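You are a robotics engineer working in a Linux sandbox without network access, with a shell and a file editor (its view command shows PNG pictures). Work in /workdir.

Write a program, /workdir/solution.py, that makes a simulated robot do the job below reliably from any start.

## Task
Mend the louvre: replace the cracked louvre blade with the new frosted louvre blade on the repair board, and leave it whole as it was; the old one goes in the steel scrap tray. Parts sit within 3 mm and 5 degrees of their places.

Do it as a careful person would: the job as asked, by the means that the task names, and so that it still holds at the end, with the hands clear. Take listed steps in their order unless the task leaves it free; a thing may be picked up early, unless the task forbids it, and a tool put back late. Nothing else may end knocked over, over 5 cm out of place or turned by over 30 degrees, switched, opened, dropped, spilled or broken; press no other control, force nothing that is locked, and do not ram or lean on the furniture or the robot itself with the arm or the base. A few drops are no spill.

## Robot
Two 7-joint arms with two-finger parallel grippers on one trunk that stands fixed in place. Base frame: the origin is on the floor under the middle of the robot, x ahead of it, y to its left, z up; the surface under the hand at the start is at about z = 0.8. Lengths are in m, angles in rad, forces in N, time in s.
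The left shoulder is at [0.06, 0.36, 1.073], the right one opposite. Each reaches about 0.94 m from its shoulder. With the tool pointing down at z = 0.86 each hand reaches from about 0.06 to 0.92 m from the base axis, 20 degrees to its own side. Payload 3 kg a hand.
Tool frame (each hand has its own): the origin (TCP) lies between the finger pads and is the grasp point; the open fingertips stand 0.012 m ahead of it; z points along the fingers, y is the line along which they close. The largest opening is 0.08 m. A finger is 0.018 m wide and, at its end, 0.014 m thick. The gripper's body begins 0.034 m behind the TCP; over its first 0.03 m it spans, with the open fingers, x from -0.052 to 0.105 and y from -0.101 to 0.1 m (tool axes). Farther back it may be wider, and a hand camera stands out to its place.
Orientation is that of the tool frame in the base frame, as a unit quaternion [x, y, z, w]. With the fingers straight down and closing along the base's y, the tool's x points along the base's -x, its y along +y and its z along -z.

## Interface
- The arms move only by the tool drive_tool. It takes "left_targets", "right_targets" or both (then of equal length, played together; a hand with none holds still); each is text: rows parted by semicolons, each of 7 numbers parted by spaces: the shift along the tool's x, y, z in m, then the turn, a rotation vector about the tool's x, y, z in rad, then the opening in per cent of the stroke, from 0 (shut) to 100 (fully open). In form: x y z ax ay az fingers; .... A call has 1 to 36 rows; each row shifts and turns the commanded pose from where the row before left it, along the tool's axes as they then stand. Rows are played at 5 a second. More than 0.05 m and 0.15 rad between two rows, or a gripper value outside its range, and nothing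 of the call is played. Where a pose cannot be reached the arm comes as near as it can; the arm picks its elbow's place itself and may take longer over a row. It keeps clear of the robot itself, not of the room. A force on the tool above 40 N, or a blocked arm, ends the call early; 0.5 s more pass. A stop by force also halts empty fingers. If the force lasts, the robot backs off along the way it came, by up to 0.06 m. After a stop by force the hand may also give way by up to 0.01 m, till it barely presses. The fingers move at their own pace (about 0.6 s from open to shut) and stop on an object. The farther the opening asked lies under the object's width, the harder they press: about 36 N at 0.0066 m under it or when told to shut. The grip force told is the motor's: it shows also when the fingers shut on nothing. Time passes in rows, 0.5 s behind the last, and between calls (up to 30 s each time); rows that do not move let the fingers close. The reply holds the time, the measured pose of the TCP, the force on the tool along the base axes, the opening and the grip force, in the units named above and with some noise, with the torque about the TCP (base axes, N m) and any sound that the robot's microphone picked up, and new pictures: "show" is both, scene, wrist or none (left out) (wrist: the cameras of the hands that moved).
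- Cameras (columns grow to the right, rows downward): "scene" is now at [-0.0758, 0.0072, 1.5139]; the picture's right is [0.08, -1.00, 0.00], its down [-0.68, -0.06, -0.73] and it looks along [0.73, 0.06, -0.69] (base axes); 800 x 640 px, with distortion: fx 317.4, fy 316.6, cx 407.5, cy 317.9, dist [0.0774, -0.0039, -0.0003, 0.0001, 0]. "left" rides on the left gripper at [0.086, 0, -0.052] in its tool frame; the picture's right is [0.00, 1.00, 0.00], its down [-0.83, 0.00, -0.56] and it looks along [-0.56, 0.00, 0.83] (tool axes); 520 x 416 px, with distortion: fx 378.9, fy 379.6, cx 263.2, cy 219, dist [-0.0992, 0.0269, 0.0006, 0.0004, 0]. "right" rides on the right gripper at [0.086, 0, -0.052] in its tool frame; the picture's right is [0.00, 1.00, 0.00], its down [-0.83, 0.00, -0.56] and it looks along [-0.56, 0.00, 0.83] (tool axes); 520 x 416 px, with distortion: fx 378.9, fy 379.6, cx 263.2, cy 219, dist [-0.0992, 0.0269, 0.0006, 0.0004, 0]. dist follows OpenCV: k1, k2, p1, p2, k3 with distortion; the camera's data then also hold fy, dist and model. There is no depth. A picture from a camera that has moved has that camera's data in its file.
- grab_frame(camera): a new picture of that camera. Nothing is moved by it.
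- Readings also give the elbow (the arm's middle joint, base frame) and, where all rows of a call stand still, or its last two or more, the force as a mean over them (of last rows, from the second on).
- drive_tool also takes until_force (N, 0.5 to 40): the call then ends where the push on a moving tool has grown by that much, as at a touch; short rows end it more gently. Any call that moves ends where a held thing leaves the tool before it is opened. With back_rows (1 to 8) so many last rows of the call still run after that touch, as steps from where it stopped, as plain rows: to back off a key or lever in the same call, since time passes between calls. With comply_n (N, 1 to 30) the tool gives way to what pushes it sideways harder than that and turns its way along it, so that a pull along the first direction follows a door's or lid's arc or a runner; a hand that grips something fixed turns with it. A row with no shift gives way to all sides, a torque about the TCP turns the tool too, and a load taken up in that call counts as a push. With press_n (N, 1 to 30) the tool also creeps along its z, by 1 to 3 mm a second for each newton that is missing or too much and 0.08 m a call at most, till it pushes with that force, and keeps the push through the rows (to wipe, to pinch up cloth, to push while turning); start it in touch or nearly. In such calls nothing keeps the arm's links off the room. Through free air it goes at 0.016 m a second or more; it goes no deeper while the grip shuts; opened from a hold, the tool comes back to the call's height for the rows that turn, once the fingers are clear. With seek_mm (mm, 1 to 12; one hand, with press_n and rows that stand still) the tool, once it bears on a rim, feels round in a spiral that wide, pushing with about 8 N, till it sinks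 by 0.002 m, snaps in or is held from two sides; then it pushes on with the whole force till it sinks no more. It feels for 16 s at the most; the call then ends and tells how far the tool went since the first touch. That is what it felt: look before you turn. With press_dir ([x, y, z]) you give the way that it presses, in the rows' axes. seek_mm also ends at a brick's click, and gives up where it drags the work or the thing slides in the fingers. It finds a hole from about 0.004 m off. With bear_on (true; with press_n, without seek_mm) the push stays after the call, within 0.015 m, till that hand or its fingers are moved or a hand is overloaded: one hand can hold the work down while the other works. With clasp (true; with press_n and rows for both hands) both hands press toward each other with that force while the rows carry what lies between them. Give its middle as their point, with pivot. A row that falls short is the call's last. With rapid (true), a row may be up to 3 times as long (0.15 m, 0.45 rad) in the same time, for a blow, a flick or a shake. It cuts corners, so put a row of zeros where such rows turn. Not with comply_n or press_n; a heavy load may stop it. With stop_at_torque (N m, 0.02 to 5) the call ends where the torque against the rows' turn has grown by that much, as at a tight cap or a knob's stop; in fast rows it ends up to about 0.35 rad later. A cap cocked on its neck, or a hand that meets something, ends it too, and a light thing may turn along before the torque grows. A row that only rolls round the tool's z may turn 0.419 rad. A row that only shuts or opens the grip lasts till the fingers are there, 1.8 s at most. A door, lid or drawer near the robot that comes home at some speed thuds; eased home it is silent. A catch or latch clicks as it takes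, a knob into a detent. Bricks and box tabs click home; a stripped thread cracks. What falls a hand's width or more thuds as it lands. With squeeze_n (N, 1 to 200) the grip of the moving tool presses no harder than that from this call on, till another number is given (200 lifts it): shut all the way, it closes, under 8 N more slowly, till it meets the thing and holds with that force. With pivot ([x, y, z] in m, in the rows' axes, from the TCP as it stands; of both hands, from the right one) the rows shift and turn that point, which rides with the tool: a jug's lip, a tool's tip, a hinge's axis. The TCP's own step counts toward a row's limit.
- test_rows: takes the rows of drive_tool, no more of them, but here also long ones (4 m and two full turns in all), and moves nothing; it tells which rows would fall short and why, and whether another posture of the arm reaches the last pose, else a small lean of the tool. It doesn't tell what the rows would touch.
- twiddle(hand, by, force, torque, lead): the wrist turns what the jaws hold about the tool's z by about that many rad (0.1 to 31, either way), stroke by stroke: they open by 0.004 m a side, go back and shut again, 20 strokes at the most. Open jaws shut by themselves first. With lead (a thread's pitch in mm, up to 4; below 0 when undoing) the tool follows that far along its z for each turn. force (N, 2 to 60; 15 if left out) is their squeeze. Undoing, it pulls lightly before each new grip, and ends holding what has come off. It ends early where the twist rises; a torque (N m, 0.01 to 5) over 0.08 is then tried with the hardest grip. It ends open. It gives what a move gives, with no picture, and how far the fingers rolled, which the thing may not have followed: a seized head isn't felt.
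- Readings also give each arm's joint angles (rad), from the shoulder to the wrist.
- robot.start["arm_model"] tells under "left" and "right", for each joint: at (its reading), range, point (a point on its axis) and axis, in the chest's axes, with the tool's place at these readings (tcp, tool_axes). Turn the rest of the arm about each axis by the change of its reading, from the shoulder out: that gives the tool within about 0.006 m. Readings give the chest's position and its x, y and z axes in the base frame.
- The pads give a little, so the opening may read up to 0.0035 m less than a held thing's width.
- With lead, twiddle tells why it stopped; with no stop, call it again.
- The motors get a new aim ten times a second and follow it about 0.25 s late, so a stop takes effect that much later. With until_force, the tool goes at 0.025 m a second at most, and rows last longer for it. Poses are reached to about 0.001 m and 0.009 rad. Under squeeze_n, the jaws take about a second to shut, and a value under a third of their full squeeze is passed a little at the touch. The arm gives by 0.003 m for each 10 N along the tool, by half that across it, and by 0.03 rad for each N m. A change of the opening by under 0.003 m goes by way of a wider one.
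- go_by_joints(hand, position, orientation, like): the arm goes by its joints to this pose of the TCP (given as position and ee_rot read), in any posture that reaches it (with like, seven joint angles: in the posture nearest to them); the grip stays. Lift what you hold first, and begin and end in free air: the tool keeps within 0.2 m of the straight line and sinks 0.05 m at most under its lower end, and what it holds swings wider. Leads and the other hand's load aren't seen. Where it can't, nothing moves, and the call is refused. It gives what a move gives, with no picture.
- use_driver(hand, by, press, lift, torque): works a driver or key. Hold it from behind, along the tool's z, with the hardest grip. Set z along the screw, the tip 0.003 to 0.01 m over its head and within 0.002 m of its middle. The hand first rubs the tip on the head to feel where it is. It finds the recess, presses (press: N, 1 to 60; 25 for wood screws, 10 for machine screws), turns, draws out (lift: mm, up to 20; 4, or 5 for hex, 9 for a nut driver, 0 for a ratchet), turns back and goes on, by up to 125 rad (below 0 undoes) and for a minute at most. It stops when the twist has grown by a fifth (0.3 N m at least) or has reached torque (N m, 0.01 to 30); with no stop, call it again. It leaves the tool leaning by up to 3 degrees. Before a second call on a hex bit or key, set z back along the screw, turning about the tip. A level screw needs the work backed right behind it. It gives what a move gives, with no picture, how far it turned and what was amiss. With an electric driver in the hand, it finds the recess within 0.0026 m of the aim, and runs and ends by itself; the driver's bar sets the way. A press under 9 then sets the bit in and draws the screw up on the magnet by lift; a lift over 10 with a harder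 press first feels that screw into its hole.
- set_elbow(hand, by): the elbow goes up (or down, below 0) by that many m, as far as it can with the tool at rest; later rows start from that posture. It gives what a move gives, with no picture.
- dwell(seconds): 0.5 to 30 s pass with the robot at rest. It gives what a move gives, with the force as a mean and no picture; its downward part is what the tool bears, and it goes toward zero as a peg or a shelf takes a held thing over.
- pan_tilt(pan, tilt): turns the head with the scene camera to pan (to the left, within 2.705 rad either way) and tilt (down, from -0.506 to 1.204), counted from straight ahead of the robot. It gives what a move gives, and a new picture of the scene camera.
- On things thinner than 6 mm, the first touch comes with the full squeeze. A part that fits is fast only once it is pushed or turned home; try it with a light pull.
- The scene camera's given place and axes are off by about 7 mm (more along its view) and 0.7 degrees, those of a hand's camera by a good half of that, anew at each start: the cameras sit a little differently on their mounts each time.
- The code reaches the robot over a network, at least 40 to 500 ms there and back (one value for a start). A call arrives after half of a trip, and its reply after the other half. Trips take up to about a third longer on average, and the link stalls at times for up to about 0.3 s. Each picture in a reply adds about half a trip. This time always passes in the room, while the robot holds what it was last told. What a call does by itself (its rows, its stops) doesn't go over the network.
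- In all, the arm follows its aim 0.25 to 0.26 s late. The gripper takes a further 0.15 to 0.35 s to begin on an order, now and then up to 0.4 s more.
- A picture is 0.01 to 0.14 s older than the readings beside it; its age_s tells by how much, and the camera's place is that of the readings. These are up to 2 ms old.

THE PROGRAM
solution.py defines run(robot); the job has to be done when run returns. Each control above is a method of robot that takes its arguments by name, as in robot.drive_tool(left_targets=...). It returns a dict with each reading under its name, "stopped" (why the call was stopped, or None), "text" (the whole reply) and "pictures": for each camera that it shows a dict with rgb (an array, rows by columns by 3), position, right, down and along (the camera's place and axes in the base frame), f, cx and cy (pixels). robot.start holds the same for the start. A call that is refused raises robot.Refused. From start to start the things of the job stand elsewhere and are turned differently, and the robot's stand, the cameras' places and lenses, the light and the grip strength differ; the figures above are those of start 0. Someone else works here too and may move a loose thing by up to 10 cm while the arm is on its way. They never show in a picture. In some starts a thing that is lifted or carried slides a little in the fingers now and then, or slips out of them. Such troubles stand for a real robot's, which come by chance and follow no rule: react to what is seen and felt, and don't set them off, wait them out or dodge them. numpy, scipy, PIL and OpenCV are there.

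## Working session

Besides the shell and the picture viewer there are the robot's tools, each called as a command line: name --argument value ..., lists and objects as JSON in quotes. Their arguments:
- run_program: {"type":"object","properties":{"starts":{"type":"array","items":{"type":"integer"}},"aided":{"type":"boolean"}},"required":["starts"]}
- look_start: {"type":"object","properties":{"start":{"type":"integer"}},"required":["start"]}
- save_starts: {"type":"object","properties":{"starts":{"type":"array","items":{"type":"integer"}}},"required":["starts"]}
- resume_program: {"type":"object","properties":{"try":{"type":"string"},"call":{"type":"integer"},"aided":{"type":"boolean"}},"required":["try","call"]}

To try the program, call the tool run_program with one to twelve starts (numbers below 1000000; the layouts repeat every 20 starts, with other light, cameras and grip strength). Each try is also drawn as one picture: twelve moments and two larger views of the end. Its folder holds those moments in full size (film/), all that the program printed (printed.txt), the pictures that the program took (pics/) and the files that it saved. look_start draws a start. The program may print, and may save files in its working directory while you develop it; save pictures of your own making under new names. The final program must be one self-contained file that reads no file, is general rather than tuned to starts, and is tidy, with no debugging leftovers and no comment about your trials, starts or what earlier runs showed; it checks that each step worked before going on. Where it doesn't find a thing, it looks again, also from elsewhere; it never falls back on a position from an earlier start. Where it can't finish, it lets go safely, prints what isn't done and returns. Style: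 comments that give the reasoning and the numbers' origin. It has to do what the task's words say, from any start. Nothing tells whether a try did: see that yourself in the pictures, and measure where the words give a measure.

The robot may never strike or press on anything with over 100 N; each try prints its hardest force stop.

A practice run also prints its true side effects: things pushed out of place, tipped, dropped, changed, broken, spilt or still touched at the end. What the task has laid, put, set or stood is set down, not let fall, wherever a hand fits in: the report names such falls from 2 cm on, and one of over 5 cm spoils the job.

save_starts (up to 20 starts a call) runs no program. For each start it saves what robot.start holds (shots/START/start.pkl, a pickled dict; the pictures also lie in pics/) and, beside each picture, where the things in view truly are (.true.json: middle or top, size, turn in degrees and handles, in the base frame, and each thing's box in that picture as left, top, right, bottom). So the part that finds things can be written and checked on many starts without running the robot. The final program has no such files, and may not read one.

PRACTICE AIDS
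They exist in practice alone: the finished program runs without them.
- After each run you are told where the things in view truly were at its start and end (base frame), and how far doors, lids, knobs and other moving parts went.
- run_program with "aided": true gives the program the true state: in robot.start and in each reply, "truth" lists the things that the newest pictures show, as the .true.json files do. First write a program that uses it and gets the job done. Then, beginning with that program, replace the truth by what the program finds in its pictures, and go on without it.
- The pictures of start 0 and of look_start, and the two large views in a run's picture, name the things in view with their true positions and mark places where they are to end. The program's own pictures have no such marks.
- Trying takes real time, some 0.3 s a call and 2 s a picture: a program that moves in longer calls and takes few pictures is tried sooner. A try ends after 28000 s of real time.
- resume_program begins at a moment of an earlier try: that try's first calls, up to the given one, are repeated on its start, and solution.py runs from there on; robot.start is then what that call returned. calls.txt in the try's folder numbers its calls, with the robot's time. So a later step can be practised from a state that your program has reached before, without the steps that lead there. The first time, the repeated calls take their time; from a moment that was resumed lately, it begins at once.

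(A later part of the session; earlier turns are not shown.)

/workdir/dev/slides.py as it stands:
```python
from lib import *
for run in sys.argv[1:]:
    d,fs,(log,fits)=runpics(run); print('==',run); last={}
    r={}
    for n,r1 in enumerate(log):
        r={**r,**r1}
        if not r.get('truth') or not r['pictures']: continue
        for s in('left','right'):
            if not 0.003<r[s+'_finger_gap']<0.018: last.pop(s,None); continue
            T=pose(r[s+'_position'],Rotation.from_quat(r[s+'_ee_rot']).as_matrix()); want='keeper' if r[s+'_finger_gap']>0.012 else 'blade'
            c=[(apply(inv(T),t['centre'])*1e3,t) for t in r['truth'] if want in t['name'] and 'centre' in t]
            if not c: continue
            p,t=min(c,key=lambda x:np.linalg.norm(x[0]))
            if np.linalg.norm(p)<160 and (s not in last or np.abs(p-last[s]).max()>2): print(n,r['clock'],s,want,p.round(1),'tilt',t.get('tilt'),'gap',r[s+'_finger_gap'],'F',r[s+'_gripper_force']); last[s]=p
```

run_program --starts '[40,41,42,43,44,45,46,47,48,49,30,51]' --aided true

```text
start 40: the program ran to its end; ended at 309 s after 154 calls; force stops 0; side effects: none; picture: runs/014_start40/film.png
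truly, at the start (base frame, m): louvre frame middle [0.575, 0.14, 0.933], turned -97.0 degrees; frosted louvre blade middle [0.575, 0.14, 0.874], turned -97.0 degrees; frosted louvre blade middle [0.541, 0.33, 0.857], turned -1.0 degrees; frosted louvre blade middle [0.575, 0.14, 0.986], turned -97.0 degrees; red keeper bar middle [0.546, 0.081, 0.956], turned -97.0 degrees; cracked louvre blade middle [0.575, 0.14, 0.93], turned -97.0 degrees; steel scrap tray top [0.533, -0.09, 0.813], turned -91.0 degrees; top square of the stack middle [0.775, 0.366, 0.973], turned -89.0 degrees; stacked glass square middle [0.777, 0.365, 0.968], turned -90.0 degrees; stacked glass square middle [0.774, 0.367, 0.963], turned -90.0 degrees; steel scrap tray middle [0.533, -0.09, 0.826], turned -91.0 degrees; stacked glass square middle [0.774, 0.366, 0.958], turned -90.0 degrees; stacked glass square middle [0.774, 0.364, 0.953], turned -89.0 degrees; stacked glass square middle [0.774, 0.365, 0.948], turned -89.0 degrees; stacked glass square middle [0.774, 0.366, 0.943], turned -89.0 degrees; stacked glass square middle [0.772, 0.365, 0.938], turned -89.0 degrees
truly, at the end (base frame, m): louvre frame middle [0.575, 0.14, 0.933], turned -97.0 degrees; frosted louvre blade middle [0.575, 0.14, 0.874], turned -97.0 degrees; frosted louvre blade middle [0.575, 0.138, 0.93], turned -97.0 degrees; frosted louvre blade middle [0.575, 0.14, 0.986], turned -97.0 degrees; red keeper bar middle [0.545, 0.081, 0.956], turned -97.0 degrees; cracked louvre blade middle [0.532, -0.074, 0.815], turned 179.0 degrees; steel scrap tray top [0.533, -0.088, 0.813], turned -91.0 degrees; first square of the single glass strip middle [0.402, -0.297, 0.802], turned -91.0 degrees; second square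 of the single glass strip middle [0.511, -0.299, 0.802], turned -91.0 degrees; steel scrap tray middle [0.533, -0.088, 0.826], turned -91.0 degrees

start 41: the program ran to its end; ended at 318 s after 158 calls; force stops 0; side effects: none; picture: runs/014_start41/film.png
truly, at the start (base frame, m): louvre frame middle [0.476, -0.05, 0.933], turned -73.0 degrees; frosted louvre blade middle [0.476, -0.05, 0.874], turned -73.0 degrees; frosted louvre blade middle [0.448, 0.144, 0.857], turned 2.0 degrees; frosted louvre blade middle [0.476, -0.05, 0.986], turned -73.0 degrees; red keeper bar middle [0.474, -0.116, 0.956], turned -73.0 degrees; cracked louvre blade middle [0.476, -0.05, 0.93], turned -73.0 degrees; steel scrap tray top [0.465, -0.276, 0.813], turned -88.0 degrees; top square of the stack middle [0.675, 0.165, 0.973], turned -89.0 degrees; stacked glass square middle [0.677, 0.165, 0.968], turned -90.0 degrees; stacked glass square middle [0.674, 0.167, 0.963], turned -90.0 degrees; stacked glass square middle [0.674, 0.166, 0.958], turned -90.0 degrees; stacked glass square middle [0.674, 0.164, 0.953], turned -89.0 degrees; stacked glass square middle [0.674, 0.165, 0.948], turned -89.0 degrees; stacked glass square middle [0.674, 0.165, 0.943], turned -89.0 degrees; stacked glass square middle [0.672, 0.165, 0.938], turned -89.0 degrees; stacked glass square middle [0.673, 0.165, 0.933], turned -89.0 degrees
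truly, at the end (base frame, m): louvre frame middle [0.476, -0.05, 0.933], turned -73.0 degrees; frosted louvre blade middle [0.476, -0.05, 0.874], turned -73.0 degrees; frosted louvre blade middle [0.476, -0.051, 0.93], turned -73.0 degrees; frosted louvre blade middle [0.476, -0.05, 0.986], turned -73.0 degrees; red keeper bar middle [0.474, -0.115, 0.955], turned -73.0 degrees; cracked louvre blade middle [0.461, -0.261, 0.815], turned -178.0 degrees; steel scrap tray top [0.465, -0.274, 0.813], turned -88.0 degrees; top square of the stack middle [0.675, 0.165, 0.973], turned -89.0 degrees; stacked glass square middle [0.677, 0.165, 0.968], turned -90.0 degrees; stacked glass square middle [0.674, 0.167, 0.963], turned -90.0 degrees; stacked glass square middle [0.674, 0.166, 0.958], turned -90.0 degrees; stacked glass square middle [0.674, 0.164, 0.953], turned -89.0 degrees; stacked glass square middle [0.674, 0.165, 0.948], turned -89.0 degrees; second square of the single glass strip middle [0.411, -0.499, 0.802], turned -91.0 degrees; stacked glass square middle [0.674, 0.165, 0.943], turned -89.0 degrees; stacked glass square middle [0.672, 0.165, 0.938], turned -89.0 degrees

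start 42: the program ran to its end; ended at 357 s after 167 calls; force stops 0; side effects: none; picture: runs/014_start42/film.png
truly, at the start (base frame, m): louvre frame middle [0.422, 0.075, 0.933], turned -87.0 degrees; frosted louvre blade middle [0.422, 0.075, 0.874], turned -87.0 degrees; frosted louvre blade middle [0.418, 0.23, 0.857], turned 4.0 degrees; frosted louvre blade middle [0.422, 0.075, 0.986], turned -87.0 degrees; red keeper bar middle [0.404, 0.012, 0.956], turned -87.0 degrees; cracked louvre blade middle [0.422, 0.075, 0.93], turned -87.0 degrees; steel scrap tray top [0.45, -0.189, 0.813], turned -86.0 degrees; top square of the stack middle [0.675, 0.315, 0.973], turned -89.0 degrees; stacked glass square middle [0.677, 0.315, 0.968], turned -90.0 degrees; stacked glass square middle [0.674, 0.317, 0.963], turned -90.0 degrees; stacked glass square middle [0.674, 0.316, 0.958], turned -90.0 degrees; stacked glass square middle [0.674, 0.314, 0.953], turned -89.0 degrees; stacked glass square middle [0.674, 0.315, 0.948], turned -89.0 degrees; stacked glass square middle [0.674, 0.315, 0.943], turned -89.0 degrees; stacked glass square middle [0.672, 0.315, 0.938], turned -89.0 degrees; leaflet middle [0.731, -0.026, 0.933], turned -91.0 degrees
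truly, at the end (base frame, m): louvre frame middle [0.422, 0.071, 0.933], turned -86.0 degrees; frosted louvre blade middle [0.422, 0.071, 0.874], turned -86.0 degrees; frosted louvre blade middle [0.423, 0.07, 0.93], turned -86.0 degrees; frosted louvre blade middle [0.422, 0.071, 0.986], turned -86.0 degrees; red keeper bar middle [0.406, 0.008, 0.956], turned -86.0 degrees; cracked louvre blade middle [0.445, -0.175, 0.815], turned -176.0 degrees; steel scrap tray top [0.45, -0.188, 0.813], turned -86.0 degrees; top square of the stack middle [0.675, 0.315, 0.973], turned -89.0 degrees; stacked glass square middle [0.677, 0.315, 0.968], turned -90.0 degrees; stacked glass square middle [0.674, 0.317, 0.963], turned -90.0 degrees; stacked glass square middle [0.674, 0.316, 0.958], turned -90.0 degrees; stacked glass square middle [0.674, 0.314, 0.953], turned -89.0 degrees; stacked glass square middle [0.674, 0.315, 0.948], turned -89.0 degrees; stacked glass square middle [0.674, 0.315, 0.943], turned -89.0 degrees; stacked glass square middle [0.672, 0.315, 0.938], turned -89.0 degrees; steel scrap tray middle [0.45, -0.188, 0.826], turned -86.0 degrees

start 43: the program ran to its end; ended at 310 s after 150 calls; force stops 0; side effects: none; picture: runs/014_start43/film.png
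truly, at the start (base frame, m): louvre frame middle [0.391, -0.026, 0.933], turned -84.0 degrees; frosted louvre blade middle [0.391, -0.026, 0.874], turned -84.0 degrees; frosted louvre blade middle [0.385, 0.193, 0.857], turned 0.0 degrees; frosted louvre blade middle [0.391, -0.026, 0.986], turned -84.0 degrees; red keeper bar middle [0.376, -0.09, 0.956], turned -84.0 degrees; cracked louvre blade middle [0.391, -0.026, 0.93], turned -84.0 degrees; steel scrap tray top [0.385, -0.227, 0.813], turned -90.0 degrees; top square of the stack middle [0.625, 0.215, 0.973], turned -89.0 degrees; stacked glass square middle [0.627, 0.215, 0.968], turned -90.0 degrees; stacked glass square middle [0.624, 0.217, 0.963], turned -90.0 degrees; stacked glass square middle [0.624, 0.216, 0.958], turned -90.0 degrees; stacked glass square middle [0.624, 0.214, 0.953], turned -89.0 degrees; stacked glass square middle [0.624, 0.215, 0.948], turned -89.0 degrees; stacked glass square middle [0.624, 0.215, 0.943], turned -89.0 degrees; stacked glass square middle [0.622, 0.215, 0.938], turned -89.0 degrees; stacked glass square middle [0.623, 0.215, 0.933], turned -89.0 degrees
truly, at the end (base frame, m): louvre frame middle [0.391, -0.026, 0.933], turned -84.0 degrees; frosted louvre blade middle [0.391, -0.026, 0.874], turned -84.0 degrees; frosted louvre blade middle [0.391, -0.026, 0.93], turned -84.0 degrees; frosted louvre blade middle [0.391, -0.026, 0.986], turned -84.0 degrees; red keeper bar middle [0.377, -0.09, 0.956], turned -84.0 degrees; cracked louvre blade middle [0.381, -0.214, 0.815], turned 180.0 degrees; steel scrap tray top [0.385, -0.227, 0.813], turned -90.0 degrees; top square of the stack middle [0.625, 0.215, 0.973], turned -89.0 degrees; stacked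 glass square middle [0.627, 0.215, 0.968], turned -90.0 degrees; stacked glass square middle [0.624, 0.217, 0.963], turned -90.0 degrees; stacked glass square middle [0.624, 0.216, 0.958], turned -90.0 degrees; stacked glass square middle [0.624, 0.214, 0.953], turned -89.0 degrees; stacked glass square middle [0.624, 0.215, 0.948], turned -89.0 degrees; stacked glass square middle [0.624, 0.215, 0.943], turned -89.0 degrees; stacked glass square middle [0.622, 0.215, 0.938], turned -89.0 degrees; stacked glass square middle [0.623, 0.215, 0.933], turned -89.0 degrees

start 44: the program ran to its end; ended at 342 s after 154 calls; force stops 0; side effects: none; picture: runs/014_start44/film.png
truly, at the start (base frame, m): louvre frame middle [0.381, -0.036, 0.933], turned -108.0 degrees; frosted louvre blade middle [0.381, -0.036, 0.874], turned -108.0 degrees; frosted louvre blade middle [0.367, 0.143, 0.857], turned -3.0 degrees; frosted louvre blade middle [0.381, -0.036, 0.986], turned -108.0 degrees; red keeper bar middle [0.342, -0.089, 0.956], turned -108.0 degrees; cracked louvre blade middle [0.381, -0.036, 0.93], turned -108.0 degrees; steel scrap tray top [0.348, -0.277, 0.813], turned -93.0 degrees; top square of the stack middle [0.625, 0.215, 0.973], turned -89.0 degrees; stacked glass square middle [0.627, 0.215, 0.968], turned -90.0 degrees; stacked glass square middle [0.624, 0.217, 0.963], turned -90.0 degrees; stacked glass square middle [0.624, 0.216, 0.958], turned -90.0 degrees; stacked glass square middle [0.624, 0.214, 0.953], turned -89.0 degrees; stacked glass square middle [0.624, 0.215, 0.948], turned -89.0 degrees; stacked glass square middle [0.624, 0.215, 0.943], turned -89.0 degrees; stacked glass square middle [0.622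, 0.215, 0.938], turned -89.0 degrees; stacked glass square middle [0.623, 0.215, 0.933], turned -89.0 degrees
truly, at the end (base frame, m): louvre frame middle [0.381, -0.036, 0.933], turned -108.0 degrees; frosted louvre blade middle [0.381, -0.036, 0.874], turned -108.0 degrees; frosted louvre blade middle [0.382, -0.036, 0.93], turned -108.0 degrees; frosted louvre blade middle [0.381, -0.036, 0.986], turned -108.0 degrees; red keeper bar middle [0.342, -0.088, 0.955], turned -108.0 degrees; cracked louvre blade middle [0.345, -0.262, 0.815], turned 177.0 degrees; steel scrap tray top [0.348, -0.276, 0.813], turned -93.0 degrees; top square of the stack middle [0.625, 0.215, 0.973], turned -89.0 degrees; stacked glass square middle [0.627, 0.215, 0.968], turned -90.0 degrees; stacked glass square middle [0.624, 0.217, 0.963], turned -90.0 degrees; stacked glass square middle [0.624, 0.216, 0.958], turned -90.0 degrees; stacked glass square middle [0.624, 0.214, 0.953], turned -89.0 degrees; stacked glass square middle [0.624, 0.215, 0.948], turned -89.0 degrees; stacked glass square middle [0.624, 0.215, 0.943], turned -89.0 degrees; stacked glass square middle [0.622, 0.215, 0.938], turned -89.0 degrees; stacked glass square middle [0.623, 0.215, 0.933], turned -89.0 degrees

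start 45: the program ran to its end; ended at 308 s after 158 calls; force stops 0; side effects: none; picture: runs/014_start45/film.png
truly, at the start (base frame, m): louvre frame middle [0.426, 0.004, 0.933], turned -95.0 degrees; frosted louvre blade middle [0.426, 0.004, 0.874], turned -95.0 degrees; frosted louvre blade middle [0.428, 0.171, 0.857], turned -2.0 degrees; frosted louvre blade middle [0.426, 0.004, 0.986], turned -95.0 degrees; red keeper bar middle [0.399, -0.056, 0.956], turned -95.0 degrees; cracked louvre blade middle [0.426, 0.004, 0.93], turned -95.0 degrees; steel scrap tray top [0.413, -0.249, 0.813], turned -92.0 degrees; top square of the stack middle [0.675, 0.266, 0.973], turned -89.0 degrees; stacked glass square middle [0.677, 0.265, 0.968], turned -90.0 degrees; stacked glass square middle [0.674, 0.267, 0.963], turned -90.0 degrees; stacked glass square middle [0.674, 0.266, 0.958], turned -90.0 degrees; stacked glass square middle [0.674, 0.264, 0.953], turned -89.0 degrees; stacked glass square middle [0.674, 0.265, 0.948], turned -89.0 degrees; stacked glass square middle [0.674, 0.266, 0.943], turned -89.0 degrees; stacked glass square middle [0.672, 0.265, 0.938], turned -89.0 degrees; stacked glass square middle [0.673, 0.266, 0.933], turned -89.0 degrees
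truly, at the end (base frame, m): louvre frame middle [0.426, 0.004, 0.933], turned -95.0 degrees; frosted louvre blade middle [0.426, 0.004, 0.874], turned -95.0 degrees; frosted louvre blade middle [0.426, 0.003, 0.93], turned -95.0 degrees; frosted louvre blade middle [0.426, 0.004, 0.986], turned -95.0 degrees; red keeper bar middle [0.398, -0.056, 0.956], turned -95.0 degrees; cracked louvre blade middle [0.409, -0.234, 0.815], turned 178.0 degrees; steel scrap tray top [0.413, -0.248, 0.813], turned -92.0 degrees; top square of the stack middle [0.675, 0.266, 0.973], turned -89.0 degrees; stacked glass square middle [0.677, 0.265, 0.968], turned -90.0 degrees; stacked glass square middle [0.674, 0.267, 0.963], turned -90.0 degrees; stacked glass square middle [0.674, 0.266, 0.958], turned -90.0 degrees; stacked glass square middle [0.674, 0.264, 0.953], turned -89.0 degrees; stacked glass square middle [0.674, 0.265, 0.948], turned -89.0 degrees; stacked glass square middle [0.674, 0.266, 0.943], turned -89.0 degrees; stacked glass square middle [0.672, 0.265, 0.938], turned -89.0 degrees; stacked glass square middle [0.673, 0.266, 0.933], turned -89.0 degrees

start 46: the program ran to its end; ended at 297 s after 154 calls; force stops 0; side effects: none; picture: runs/014_start46/film.png
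truly, at the start (base frame, m): louvre frame middle [0.515, -0.056, 0.933], turned -111.0 degrees; frosted louvre blade middle [0.515, -0.056, 0.874], turned -111.0 degrees; frosted louvre blade middle [0.504, 0.148, 0.857], turned 1.0 degrees; frosted louvre blade middle [0.515, -0.056, 0.986], turned -111.0 degrees; red keeper bar middle [0.473, -0.107, 0.956], turned -111.0 degrees; cracked louvre blade middle [0.515, -0.056, 0.93], turned -111.0 degrees; steel scrap tray top [0.508, -0.272, 0.813], turned -89.0 degrees; top square of the stack middle [0.725, 0.216, 0.973], turned -89.0 degrees; stacked glass square middle [0.727, 0.215, 0.968], turned -90.0 degrees; stacked glass square middle [0.724, 0.217, 0.963], turned -90.0 degrees; stacked glass square middle [0.724, 0.216, 0.958], turned -90.0 degrees; stacked glass square middle [0.724, 0.214, 0.953], turned -89.0 degrees; stacked glass square middle [0.724, 0.215, 0.948], turned -89.0 degrees; stacked glass square middle [0.724, 0.216, 0.943], turned -89.0 degrees; stacked glass square middle [0.722, 0.215, 0.938], turned -89.0 degrees; stacked glass square middle [0.723, 0.216, 0.933], turned -89.0 degrees
truly, at the end (base frame, m): louvre frame middle [0.515, -0.056, 0.933], turned -111.0 degrees; frosted louvre blade middle [0.515, -0.056, 0.874], turned -111.0 degrees; frosted louvre blade middle [0.515, -0.057, 0.93], turned -111.0 degrees; frosted louvre blade middle [0.515, -0.056, 0.986], turned -111.0 degrees; red keeper bar middle [0.474, -0.106, 0.955], turned -111.0 degrees; cracked louvre blade middle [0.504, -0.256, 0.815], turned -180.0 degrees; steel scrap tray top [0.508, -0.27, 0.813], turned -90.0 degrees; first square of the single glass strip middle [0.352, -0.447, 0.802], turned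 -91.0 degrees; top square of the stack middle [0.725, 0.216, 0.973], turned -89.0 degrees; second square of the single glass strip middle [0.461, -0.449, 0.802], turned -91.0 degrees; stacked glass square middle [0.727, 0.215, 0.968], turned -90.0 degrees; stacked glass square middle [0.724, 0.217, 0.963], turned -90.0 degrees; stacked glass square middle [0.724, 0.216, 0.958], turned -90.0 degrees; stacked glass square middle [0.724, 0.214, 0.953], turned -89.0 degrees; stacked glass square middle [0.724, 0.215, 0.948], turned -89.0 degrees; stacked glass square middle [0.724, 0.216, 0.943], turned -89.0 degrees

start 47: the program ran to its end; ended at 308 s after 133 calls; force stops 0; side effects: vent blade1 is still touched; vent keeper is still touched; vent frame is still touched; picture: runs/014_start47/film.png
truly, at the start (base frame, m): louvre frame middle [0.515, 0.058, 0.933], turned -100.0 degrees; frosted louvre blade middle [0.515, 0.058, 0.874], turned -100.0 degrees; frosted louvre blade middle [0.553, 0.245, 0.857], turned -1.0 degrees; frosted louvre blade middle [0.515, 0.058, 0.986], turned -100.0 degrees; red keeper bar middle [0.482, 0.001, 0.956], turned -100.0 degrees; cracked louvre blade middle [0.515, 0.058, 0.93], turned -100.0 degrees; steel scrap tray top [0.546, -0.175, 0.813], turned -91.0 degrees; top square of the stack middle [0.775, 0.315, 0.973], turned -89.0 degrees; stacked glass square middle [0.777, 0.315, 0.968], turned -90.0 degrees; stacked glass square middle [0.774, 0.317, 0.963], turned -90.0 degrees; stacked glass square middle [0.774, 0.316, 0.958], turned -90.0 degrees; stacked glass square middle [0.774, 0.314, 0.953], turned -89.0 degrees; stacked glass square middle [0.774, 0.315, 0.948], turned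 -89.0 degrees; stacked glass square middle [0.774, 0.315, 0.943], turned -89.0 degrees; stacked glass square middle [0.772, 0.315, 0.938], turned -89.0 degrees; stacked glass square middle [0.773, 0.315, 0.933], turned -89.0 degrees
truly, at the end (base frame, m): louvre frame middle [0.515, 0.058, 0.933], turned -101.0 degrees; frosted louvre blade middle [0.516, 0.058, 0.874], turned -101.0 degrees; frosted louvre blade middle [0.565, 0.245, 0.859], turned -1.0 degrees; frosted louvre blade middle [0.516, 0.058, 0.986], turned -101.0 degrees; red keeper bar middle [0.367, -0.12, 1.088], turned -75.0 degrees; cracked louvre blade middle [0.542, -0.161, 0.815], turned 179.0 degrees; steel scrap tray top [0.546, -0.175, 0.813], turned -91.0 degrees; stacked glass square middle [0.77, 0.315, 0.899], turned -89.0 degrees; stacked glass square middle [0.77, 0.316, 0.889], turned -89.0 degrees; stacked glass square middle [0.77, 0.316, 0.904], turned -89.0 degrees; stacked glass square middle [0.771, 0.315, 0.894], turned -89.0 degrees; stacked glass square middle [0.772, 0.315, 0.909], turned -90.0 degrees; stacked glass square middle [0.772, 0.316, 0.914], turned -90.0 degrees; stacked glass square middle [0.771, 0.316, 0.919], turned -88.0 degrees; stacked glass square middle [0.775, 0.314, 0.884], turned -87.0 degrees; stacked glass square middle [0.772, 0.315, 0.923], turned -89.0 degrees
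Not done: the left hand did not get where it was sent (stopped in row 4 (left hand): the arm was blocked (forearm on something outside); the commanded pose is now the measured one)

start 48: the program ran to its end; ended at 313 s after 158 calls; force stops 0; side effects: none; picture: runs/014_start48/film.png
truly, at the start (base frame, m): louvre frame middle [0.535, -0.001, 0.933], turned -85.0 degrees; frosted louvre blade middle [0.535, -0.001, 0.874], turned -85.0 degrees; frosted louvre blade middle [0.536, 0.195, 0.857], turned -4.0 degrees; frosted louvre blade middle [0.535, -0.001, 0.986], turned -85.0 degrees; red keeper bar middle [0.519, -0.065, 0.956], turned -85.0 degrees; cracked louvre blade middle [0.535, -0.001, 0.93], turned -85.0 degrees; steel scrap tray top [0.505, -0.224, 0.813], turned -94.0 degrees; top square of the stack middle [0.775, 0.266, 0.973], turned -89.0 degrees; stacked glass square middle [0.777, 0.265, 0.968], turned -90.0 degrees; stacked glass square middle [0.774, 0.267, 0.963], turned -90.0 degrees; stacked glass square middle [0.774, 0.266, 0.958], turned -90.0 degrees; stacked glass square middle [0.774, 0.264, 0.953], turned -89.0 degrees; stacked glass square middle [0.774, 0.265, 0.948], turned -89.0 degrees; stacked glass square middle [0.774, 0.266, 0.943], turned -89.0 degrees; stacked glass square middle [0.772, 0.265, 0.938], turned -89.0 degrees; stacked glass square middle [0.773, 0.266, 0.933], turned -89.0 degrees
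truly, at the end (base frame, m): louvre frame middle [0.535, -0.001, 0.933], turned -85.0 degrees; frosted louvre blade middle [0.535, -0.001, 0.874], turned -85.0 degrees; frosted louvre blade middle [0.535, -0.002, 0.93], turned -85.0 degrees; frosted louvre blade middle [0.535, -0.001, 0.986], turned -85.0 degrees; red keeper bar middle [0.519, -0.064, 0.956], turned -85.0 degrees; cracked louvre blade middle [0.502, -0.208, 0.815], turned 176.0 degrees; steel scrap tray top [0.505, -0.223, 0.813], turned -94.0 degrees; first square of the single glass strip middle [0.402, -0.397, 0.802], turned -91.0 degrees; second square of the single glass strip middle [0.511, -0.399, 0.802], turned -91.0 degrees; steel scrap tray middle [0.505, -0.223, 0.826], turned -94.0 degrees; top square of the stack middle [0.775, 0.266, 0.973], turned -89.0 degrees; single glass square middle [0.408, -0.567, 0.802], turned -83.0 degrees

start 49: the program ran to its end; ended at 329 s after 161 calls; force stops 0; side effects: none; picture: runs/014_start49/film.png
truly, at the start (base frame, m): louvre frame middle [0.437, -0.024, 0.933], turned -107.0 degrees; frosted louvre blade middle [0.437, -0.024, 0.874], turned -107.0 degrees; frosted louvre blade middle [0.461, 0.154, 0.857], turned -2.0 degrees; frosted louvre blade middle [0.437, -0.024, 0.986], turned -107.0 degrees; red keeper bar middle [0.398, -0.078, 0.956], turned -107.0 degrees; cracked louvre blade middle [0.437, -0.024, 0.93], turned -107.0 degrees; steel scrap tray top [0.445, -0.266, 0.813], turned -92.0 degrees; top square of the stack middle [0.725, 0.166, 0.973], turned -89.0 degrees; stacked glass square middle [0.727, 0.165, 0.968], turned -90.0 degrees; stacked glass square middle [0.724, 0.167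, 0.963], turned -90.0 degrees; stacked glass square middle [0.724, 0.166, 0.958], turned -90.0 degrees; stacked glass square middle [0.724, 0.164, 0.953], turned -89.0 degrees; stacked glass square middle [0.724, 0.165, 0.948], turned -89.0 degrees; stacked glass square middle [0.724, 0.166, 0.943], turned -89.0 degrees; stacked glass square middle [0.722, 0.165, 0.938], turned -89.0 degrees; stacked glass square middle [0.723, 0.166, 0.933], turned -89.0 degrees
truly, at the end (base frame, m): louvre frame middle [0.436, -0.027, 0.933], turned -106.0 degrees; frosted louvre blade middle [0.436, -0.027, 0.874], turned -106.0 degrees; frosted louvre blade middle [0.436, -0.028, 0.93], turned -106.0 degrees; frosted louvre blade middle [0.436, -0.027, 0.986], turned -106.0 degrees; red keeper bar middle [0.398, -0.08, 0.956], turned -107.0 degrees; cracked louvre blade middle [0.442, -0.251, 0.815], turned 178.0 degrees; steel scrap tray top [0.445, -0.265, 0.813], turned -92.0 degrees; steel scrap tray middle [0.445, -0.265, 0.826], turned -92.0 degrees; first square of the single glass strip middle [0.352, -0.497, 0.802], turned -91.0 degrees; second square of the single glass strip middle [0.461, -0.499, 0.802], turned -91.0 degrees; top square of the stack middle [0.725, 0.166, 0.973], turned -89.0 degrees; stacked glass square middle [0.724, 0.167, 0.963], turned -90.0 degrees; stacked glass square middle [0.727, 0.165, 0.968], turned -90.0 degrees; stacked glass square middle [0.724, 0.166, 0.958], turned -90.0 degrees; stacked glass square middle [0.724, 0.164, 0.953], turned -89.0 degrees; stacked glass square middle [0.724, 0.165, 0.948], turned -89.0 degrees

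start 30: the program ran to its end; ended at 305 s after 158 calls; force stops 0; side effects: none; picture: runs/014_start30/film.png
truly, at the start (base frame, m): louvre frame middle [0.339, -0.006, 0.933], turned -99.0 degrees; frosted louvre blade middle [0.339, -0.006, 0.874], turned -99.0 degrees; frosted louvre blade middle [0.359, 0.177, 0.857], turned 2.0 degrees; frosted louvre blade middle [0.339, -0.006, 0.986], turned -99.0 degrees; red keeper bar middle [0.308, -0.064, 0.956], turned -99.0 degrees; cracked louvre blade middle [0.339, -0.006, 0.93], turned -99.0 degrees; steel scrap tray top [0.376, -0.243, 0.813], turned -88.0 degrees; top square of the stack middle [0.625, 0.215, 0.973], turned -89.0 degrees; stacked glass square middle [0.627, 0.215, 0.968], turned -90.0 degrees; stacked glass square middle [0.624, 0.217, 0.963], turned -90.0 degrees; stacked glass square middle [0.624, 0.216, 0.958], turned -90.0 degrees; stacked glass square middle [0.624, 0.214, 0.953], turned -89.0 degrees; stacked glass square middle [0.624, 0.215, 0.948], turned -89.0 degrees; stacked glass square middle [0.624, 0.215, 0.943], turned -89.0 degrees; stacked glass square middle [0.622, 0.215, 0.938], turned -89.0 degrees; stacked glass square middle [0.623, 0.215, 0.933], turned -89.0 degrees
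truly, at the end (base frame, m): louvre frame middle [0.34, -0.019, 0.933], turned -98.0 degrees; frosted louvre blade middle [0.34, -0.019, 0.874], turned -98.0 degrees; frosted louvre blade middle [0.339, -0.021, 0.93], turned -98.0 degrees; frosted louvre blade middle [0.34, -0.019, 0.986], turned -98.0 degrees; red keeper bar middle [0.31, -0.077, 0.956], turned -99.0 degrees; cracked louvre blade middle [0.372, -0.227, 0.815], turned -178.0 degrees; steel scrap tray top [0.376, -0.241, 0.813], turned -88.0 degrees; top square of the stack middle [0.625, 0.215, 0.973], turned -89.0 degrees; stacked glass square middle [0.627, 0.215, 0.968], turned -90.0 degrees; stacked glass square middle [0.624, 0.217, 0.963], turned -90.0 degrees; stacked glass square middle [0.624, 0.216, 0.958], turned -90.0 degrees; stacked glass square middle [0.624, 0.214, 0.953], turned -89.0 degrees; stacked glass square middle [0.624, 0.215, 0.948], turned -89.0 degrees; stacked glass square middle [0.624, 0.215, 0.943], turned -89.0 degrees; stacked glass square middle [0.622, 0.215, 0.938], turned -89.0 degrees; stacked glass square middle [0.623, 0.215, 0.933], turned -89.0 degrees

start 51: the program ran to its end; ended at 299 s after 158 calls; force stops 0; side effects: none; picture: runs/014_start51/film.png
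truly, at the start (base frame, m): louvre frame middle [0.584, 0.021, 0.933], turned -92.0 degrees; frosted louvre blade middle [0.584, 0.021, 0.874], turned -92.0 degrees; frosted louvre blade middle [0.595, 0.197, 0.857], turned -4.0 degrees; frosted louvre blade middle [0.584, 0.021, 0.986], turned -92.0 degrees; red keeper bar middle [0.56, -0.04, 0.956], turned -92.0 degrees; cracked louvre blade middle [0.584, 0.021, 0.93], turned -92.0 degrees; steel scrap tray top [0.565, -0.222, 0.813], turned -94.0 degrees; steel scrap tray middle [0.565, -0.222, 0.826], turned -94.0 degrees; repair board middle [0.579, -0.017, 0.819], turned -94.0 degrees; top square of the stack middle [0.825, 0.215, 0.973], turned -89.0 degrees; stacked glass square middle [0.827, 0.215, 0.968], turned -90.0 degrees
truly, at the end (base frame, m): louvre frame middle [0.584, 0.021, 0.933], turned -92.0 degrees; frosted louvre blade middle [0.584, 0.021, 0.874], turned -92.0 degrees; frosted louvre blade middle [0.584, 0.019, 0.93], turned -92.0 degrees; frosted louvre blade middle [0.584, 0.021, 0.986], turned -92.0 degrees; red keeper bar middle [0.56, -0.041, 0.956], turned -92.0 degrees; cracked louvre blade middle [0.563, -0.207, 0.815], turned 176.0 degrees; steel scrap tray top [0.565, -0.221, 0.813], turned -94.0 degrees; first square of the single glass strip middle [0.452, -0.447, 0.802], turned -91.0 degrees; steel scrap tray middle [0.565, -0.221, 0.826], turned -94.0 degrees; second square of the single glass strip middle [0.561, -0.449, 0.802], turned -91.0 degrees
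```

```bash
cd /workdir/runs; for s in 40 41 42 43 44 45 46 47 48 49 30 51; do echo "== $s"; grep -E "TRUTH louvre|FAILED|stopped|SAID" 014_start$s/dbg.txt | sed -E 's/ err .*(stopped in row [0-9]+).*\): (.{25}).*/ \1 \2/' | cut -c1-170; done; cd ../dev; python3 slides.py 14/{40,41,42,43,44,45,46,47,48,49,30,51}
```

```text
== 40
   TRUTH louvre frame [575. 140. -97.]
#46 t121.9 scrap_old_blade:939 r rows 16 at [531.1 -79.1 869.5] stopped in row 16 the force on the tool cha
#67 t161.3 seat_keeper:882 l rows 10 at [ 525.7   83.1 1047.1] stopped in row 10 the force on the tool cha
#142 t292.4 seat_keeper:882 r rows 10 at [ 525.9   83.8 1046.3] stopped in row 10 the force on the tool cha
== 41
   TRUTH louvre frame [476. -50. -73.]
#46 t123.0 scrap_old_blade:939 r rows 16 at [ 461.6 -262.2  867.7] stopped in row 16 the force on the tool cha
#67 t162.7 seat_keeper:882 l rows 10 at [ 454.7 -122.1 1046.7] stopped in row 10 the force on the tool cha
#146 t301.5 seat_keeper:882 r rows 10 at [ 454.8 -121.8 1046.4] stopped in row 10 the force on the tool cha
== 42
   TRUTH louvre frame [422.  75. -87.]
#46 t129.8 scrap_old_blade:939 r rows 16 at [ 443.3 -179.3  870.2] stopped in row 15 the force on the tool cha
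#67 t171.5 seat_keeper:882 l rows 10 at [ 381.7   11.7 1056.9] stopped in row 6 the force on the tool cha
#76 t185.6 seat_keeper:882 l rows 10 at [ 383.4   11.  1048.5] stopped in row 10 the force on the tool cha
   TRUTH louvre frame [422.  71. -86.]
#155 t338.6 seat_keeper:882 r rows 10 at [ 385.7    6.5 1047.2] stopped in row 10 the force on the tool cha
== 43
   TRUTH louvre frame [391. -26. -84.]
#46 t126.2 scrap_old_blade:939 r rows 16 at [ 381.4 -215.3  868.3] stopped in row 16 the force on the tool cha
#67 t166.3 seat_keeper:882 l rows 10 at [ 356.5  -92.  1046.8] stopped in row 10 the force on the tool cha
#138 t293.4 seat_keeper:882 r rows 10 at [ 356.   -92.6 1046.7] stopped in row 10 the force on the tool cha
== 44
   TRUTH louvre frame [ 381.  -36. -108.]
#46 t133.0 scrap_old_blade:939 r rows 16 at [ 343.  -265.4  870.3] stopped in row 16 the force on the tool cha
#67 t175.2 seat_keeper:882 l rows 10 at [ 323.4  -82.4 1046.1] stopped in row 10 the force on the tool cha
#142 t321.9 seat_keeper:882 r rows 10 at [ 322.9  -82.6 1046.3] stopped in row 10 the force on the tool cha
== 45
   TRUTH louvre frame [426.   4. -95.]
#46 t117.4 scrap_old_blade:939 r rows 16 at [ 408.2 -237.2  872.2] stopped in row 15 the force on the tool cha
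#67 t155.3 seat_keeper:882 l rows 10 at [ 378.9  -54.3 1046.7] stopped in row 10 the force on the tool cha
#146 t291.1 seat_keeper:882 r rows 10 at [ 379.   -53.7 1045.7] stopped in row 10 the force on the tool cha
== 46
   TRUTH louvre frame [ 515.  -56. -111.]
#46 t118.0 scrap_old_blade:939 r rows 16 at [ 506.7 -258.   867.2] stopped in row 16 the force on the tool cha
#67 t155.6 seat_keeper:882 l rows 10 at [ 454.2 -100.  1046. ] stopped in row 10 the force on the tool cha
#142 t281.3 seat_keeper:882 r rows 10 at [ 452.4  -99.2 1047.3] stopped in row 10 the force on the tool cha
== 47
   TRUTH louvre frame [ 515.   58. -100.]
#46 t131.2 scrap_old_blade:939 r rows 16 at [ 542.9 -162.8  869.1] stopped in row 16 the force on the tool cha
#67 t173.6 seat_keeper:882 l rows 10 at [ 463.4    3.8 1047.1] stopped in row 10 the force on the tool cha
#98 t235.5 take_new_blade:1021 l rows 13 at [606.6 243.4 890.2] stopped in row 13 the arm was blocked (fore
#109 t258.9 take_new_blade:1021 l rows 13 at [605.4 244.  890.5] stopped in row 13 the arm was blocked (fore
#120 t281.6 take_new_blade:1021 l rows 13 at [605.6 243.5 890.3] stopped in row 13 the arm was blocked (fore
#133 t308.0 take_new_blade:1021 l rows 5 at [613.  243.6 890.6] stopped in row 4 the arm was blocked (fore
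   FAILED take_new_blade:1021 ('the left hand did not get where it was sent (stopped in row 4 (left hand): the arm was blocked (forearm on something outside); the command
== 48
   TRUTH louvre frame [535.  -1. -85.]
#46 t121.2 scrap_old_blade:939 r rows 16 at [ 502.5 -208.8  868.8] stopped in row 16 the force on the tool cha
#67 t159.8 seat_keeper:882 l rows 10 at [ 499.5  -67.5 1047.3] stopped in row 10 the force on the tool cha
#146 t296.5 seat_keeper:882 r rows 10 at [ 497.9  -66.7 1048. ] stopped in row 10 the force on the tool cha
== 49
   TRUTH louvre frame [ 437.  -24. -107.]
#49 t127.8 scrap_old_blade:939 r rows 16 at [ 442.4 -255.   869.5] stopped in row 16 the force on the tool cha
#70 t167.2 seat_keeper:882 l rows 10 at [ 379.6  -72.  1047.3] stopped in row 10 the force on the tool cha
   TRUTH louvre frame [ 436.  -27. -106.]
#149 t311.9 seat_keeper:882 r rows 10 at [ 378.3  -74.8 1063.5] stopped in row 10 the force on the tool cha
== 30
   TRUTH louvre frame [339.  -6. -99.]
#46 t117.8 scrap_old_blade:939 r rows 16 at [ 371.2 -231.1  869.3] stopped in row 16 the force on the tool cha
#67 t155.0 seat_keeper:882 l rows 10 at [ 287.8  -62.1 1047.9] stopped in row 10 the force on the tool cha
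   TRUTH louvre frame [340. -19. -98.]
#146 t289.3 seat_keeper:882 r rows 10 at [ 290.7  -74.7 1048.2] stopped in row 10 the force on the tool cha
== 51
   TRUTH louvre frame [584.  21. -92.]
#46 t114.8 scrap_old_blade:939 r rows 16 at [ 562.7 -211.3  870.5] stopped in row 15 the force on the tool cha
#67 t151.5 seat_keeper:882 l rows 10 at [ 541.7  -38.9 1045.1] stopped in row 10 the force on the tool cha
#146 t283.4 seat_keeper:882 r rows 10 at [ 540.3  -39.8 1046.4] stopped in row 10 the force on the tool cha
== 14/40
30 82.5 left keeper [-19.4   0.3  92.1] tilt 0 gap 0.0155 F 34.9
41 108.2 right blade [-1.6 -0.6 24.9] tilt 95 gap 0.0047 F 35.4
92 201.8 right keeper [-21.2  -0.4  91.5] tilt 0 gap 0.0157 F 34.4
108 235.3 left blade [-1.9  0.4 23.1] tilt 145 gap 0.0048 F 35.5
== 14/41
30 83.4 left keeper [-21.2   0.2  91.4] tilt 0 gap 0.0158 F 24.0
41 108.2 right blade [ 0.1  0.2 24.5] tilt 95 gap 0.005 F 24.4
92 203.8 right keeper [-19.3   0.4  90.2] tilt 0 gap 0.0159 F 24.0
112 244.8 left blade [-1.   0.2 24.3] tilt 145 gap 0.005 F 24.3
== 14/42
30 89.0 left keeper [-21.   -0.3  93. ] tilt 0 gap 0.0156 F 43.8
41 114.5 right blade [-1.   0.1 26.9] tilt 95 gap 0.0046 F 43.8
101 230.2 right keeper [-19.1   1.1  91.5] tilt 0 gap 0.0155 F 43.9
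121 274.5 left blade [-22.9  -0.1  26.2] tilt 145 gap 0.0048 F 43.9
== 14/43
30 86.7 left keeper [-20.1  -0.1  90.5] tilt 0 gap 0.0159 F 31.7
41 112.0 right blade [ 0.4 -0.2 25.3] tilt 95 gap 0.0053 F 32.0
92 207.8 right keeper [-20.2   0.4  90.7] tilt 0 gap 0.0158 F 31.6
104 235.0 left blade [-0.1 -0.2 24.3] tilt 145 gap 0.0048 F 32.1
== 14/44
30 90.8 left keeper [-19.8  -0.3  91.3] tilt 0 gap 0.0158 F 21.4
41 117.5 right blade [-1. -0. 27.] tilt 95 gap 0.0046 F 21.0
92 220.3 right keeper [-18.5  -0.1  90.8] tilt 0 gap 0.0157 F 20.7
108 257.5 left blade [ 1.5  0.2 23.9] tilt 145 gap 0.0048 F 20.6
== 14/45
30 80.7 left keeper [-20.4   0.5  91.1] tilt 0 gap 0.0158 F 40.0
41 104.0 right blade [ 1.2  0.1 26.8] tilt 95 gap 0.0051 F 39.6
92 195.5 right keeper [-19.2   0.5  90.3] tilt 1 gap 0.0158 F 39.7
112 236.1 left blade [-4.8  0.1 24. ] tilt 145 gap 0.0048 F 40.0
== 14/46
30 81.2 left keeper [-20.1   0.2  90.5] tilt 0 gap 0.0157 F 19.9
41 104.7 right blade [ 1.3 -0.2 23.3] tilt 95 gap 0.0048 F 19.7
92 193.8 right keeper [-21.9  -0.6  91.2] tilt 0 gap 0.0161 F 20.3
108 226.9 left blade [ 0.2 -0.2 26.1] tilt 145 gap 0.0047 F 20.1
== 14/47
30 88.9 left keeper [-18.9   0.3  91.2] tilt 0 gap 0.016 F 41.2
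41 115.5 right blade [ 0.9  0.2 25.7] tilt 95 gap 0.0047 F 41.3
92 219.3 right keeper [-19.3  -0.6  90.8] tilt 1 gap 0.0159 F 40.6
== 14/48
30 82.7 left keeper [-20.2  -0.5  92. ] tilt 0 gap 0.0157 F 21.2
41 106.7 right blade [ 1.1 -0.4 25.2] tilt 95 gap 0.0049 F 6.2
92 199.2 right keeper [-20.9  -0.7  92.1] tilt 0 gap 0.0159 F 21.1
112 239.9 left blade [ 0.3 -0.4 26.8] tilt 145 gap 0.0049 F 21.0
== 14/49
30 83.1 left keeper [-19.1   0.1  91.9] tilt 0 gap 0.0157 F 42.7
41 108.8 right blade [ 0.6 -0.2 25.1] tilt 95 gap 0.005 F 43.0
95 209.9 right keeper [-20.3   0.  107.9] tilt 0 gap 0.0156 F 42.9
115 253.2 left blade [-10.2  -0.1  26.4] tilt 145 gap 0.0045 F 43.0
== 14/30
30 81.8 left keeper [-19.7   0.2  92.5] tilt 0 gap 0.0159 F 30.8
41 105.2 right blade [-0.2 -0.2 25.1] tilt 95 gap 0.0047 F 31.1
92 192.6 right keeper [-18.4  -0.4  93.5] tilt 1 gap 0.0159 F 31.0
112 232.9 left blade [-26.1  -0.1  25. ] tilt 145 gap 0.0049 F 30.5
== 14/51
30 77.8 left keeper [-18.3   0.5  89.6] tilt 0 gap 0.0159 F 31.0
41 101.3 right blade [-0.6 -0.2 25.9] tilt 95 gap 0.005 F 31.4
92 189.9 right keeper [-20.1   0.4  91. ] tilt 0 gap 0.0158 F 30.8
112 229.9 left blade [-10.   -0.5  25.1] tilt 145 gap 0.0048 F 30.7
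```

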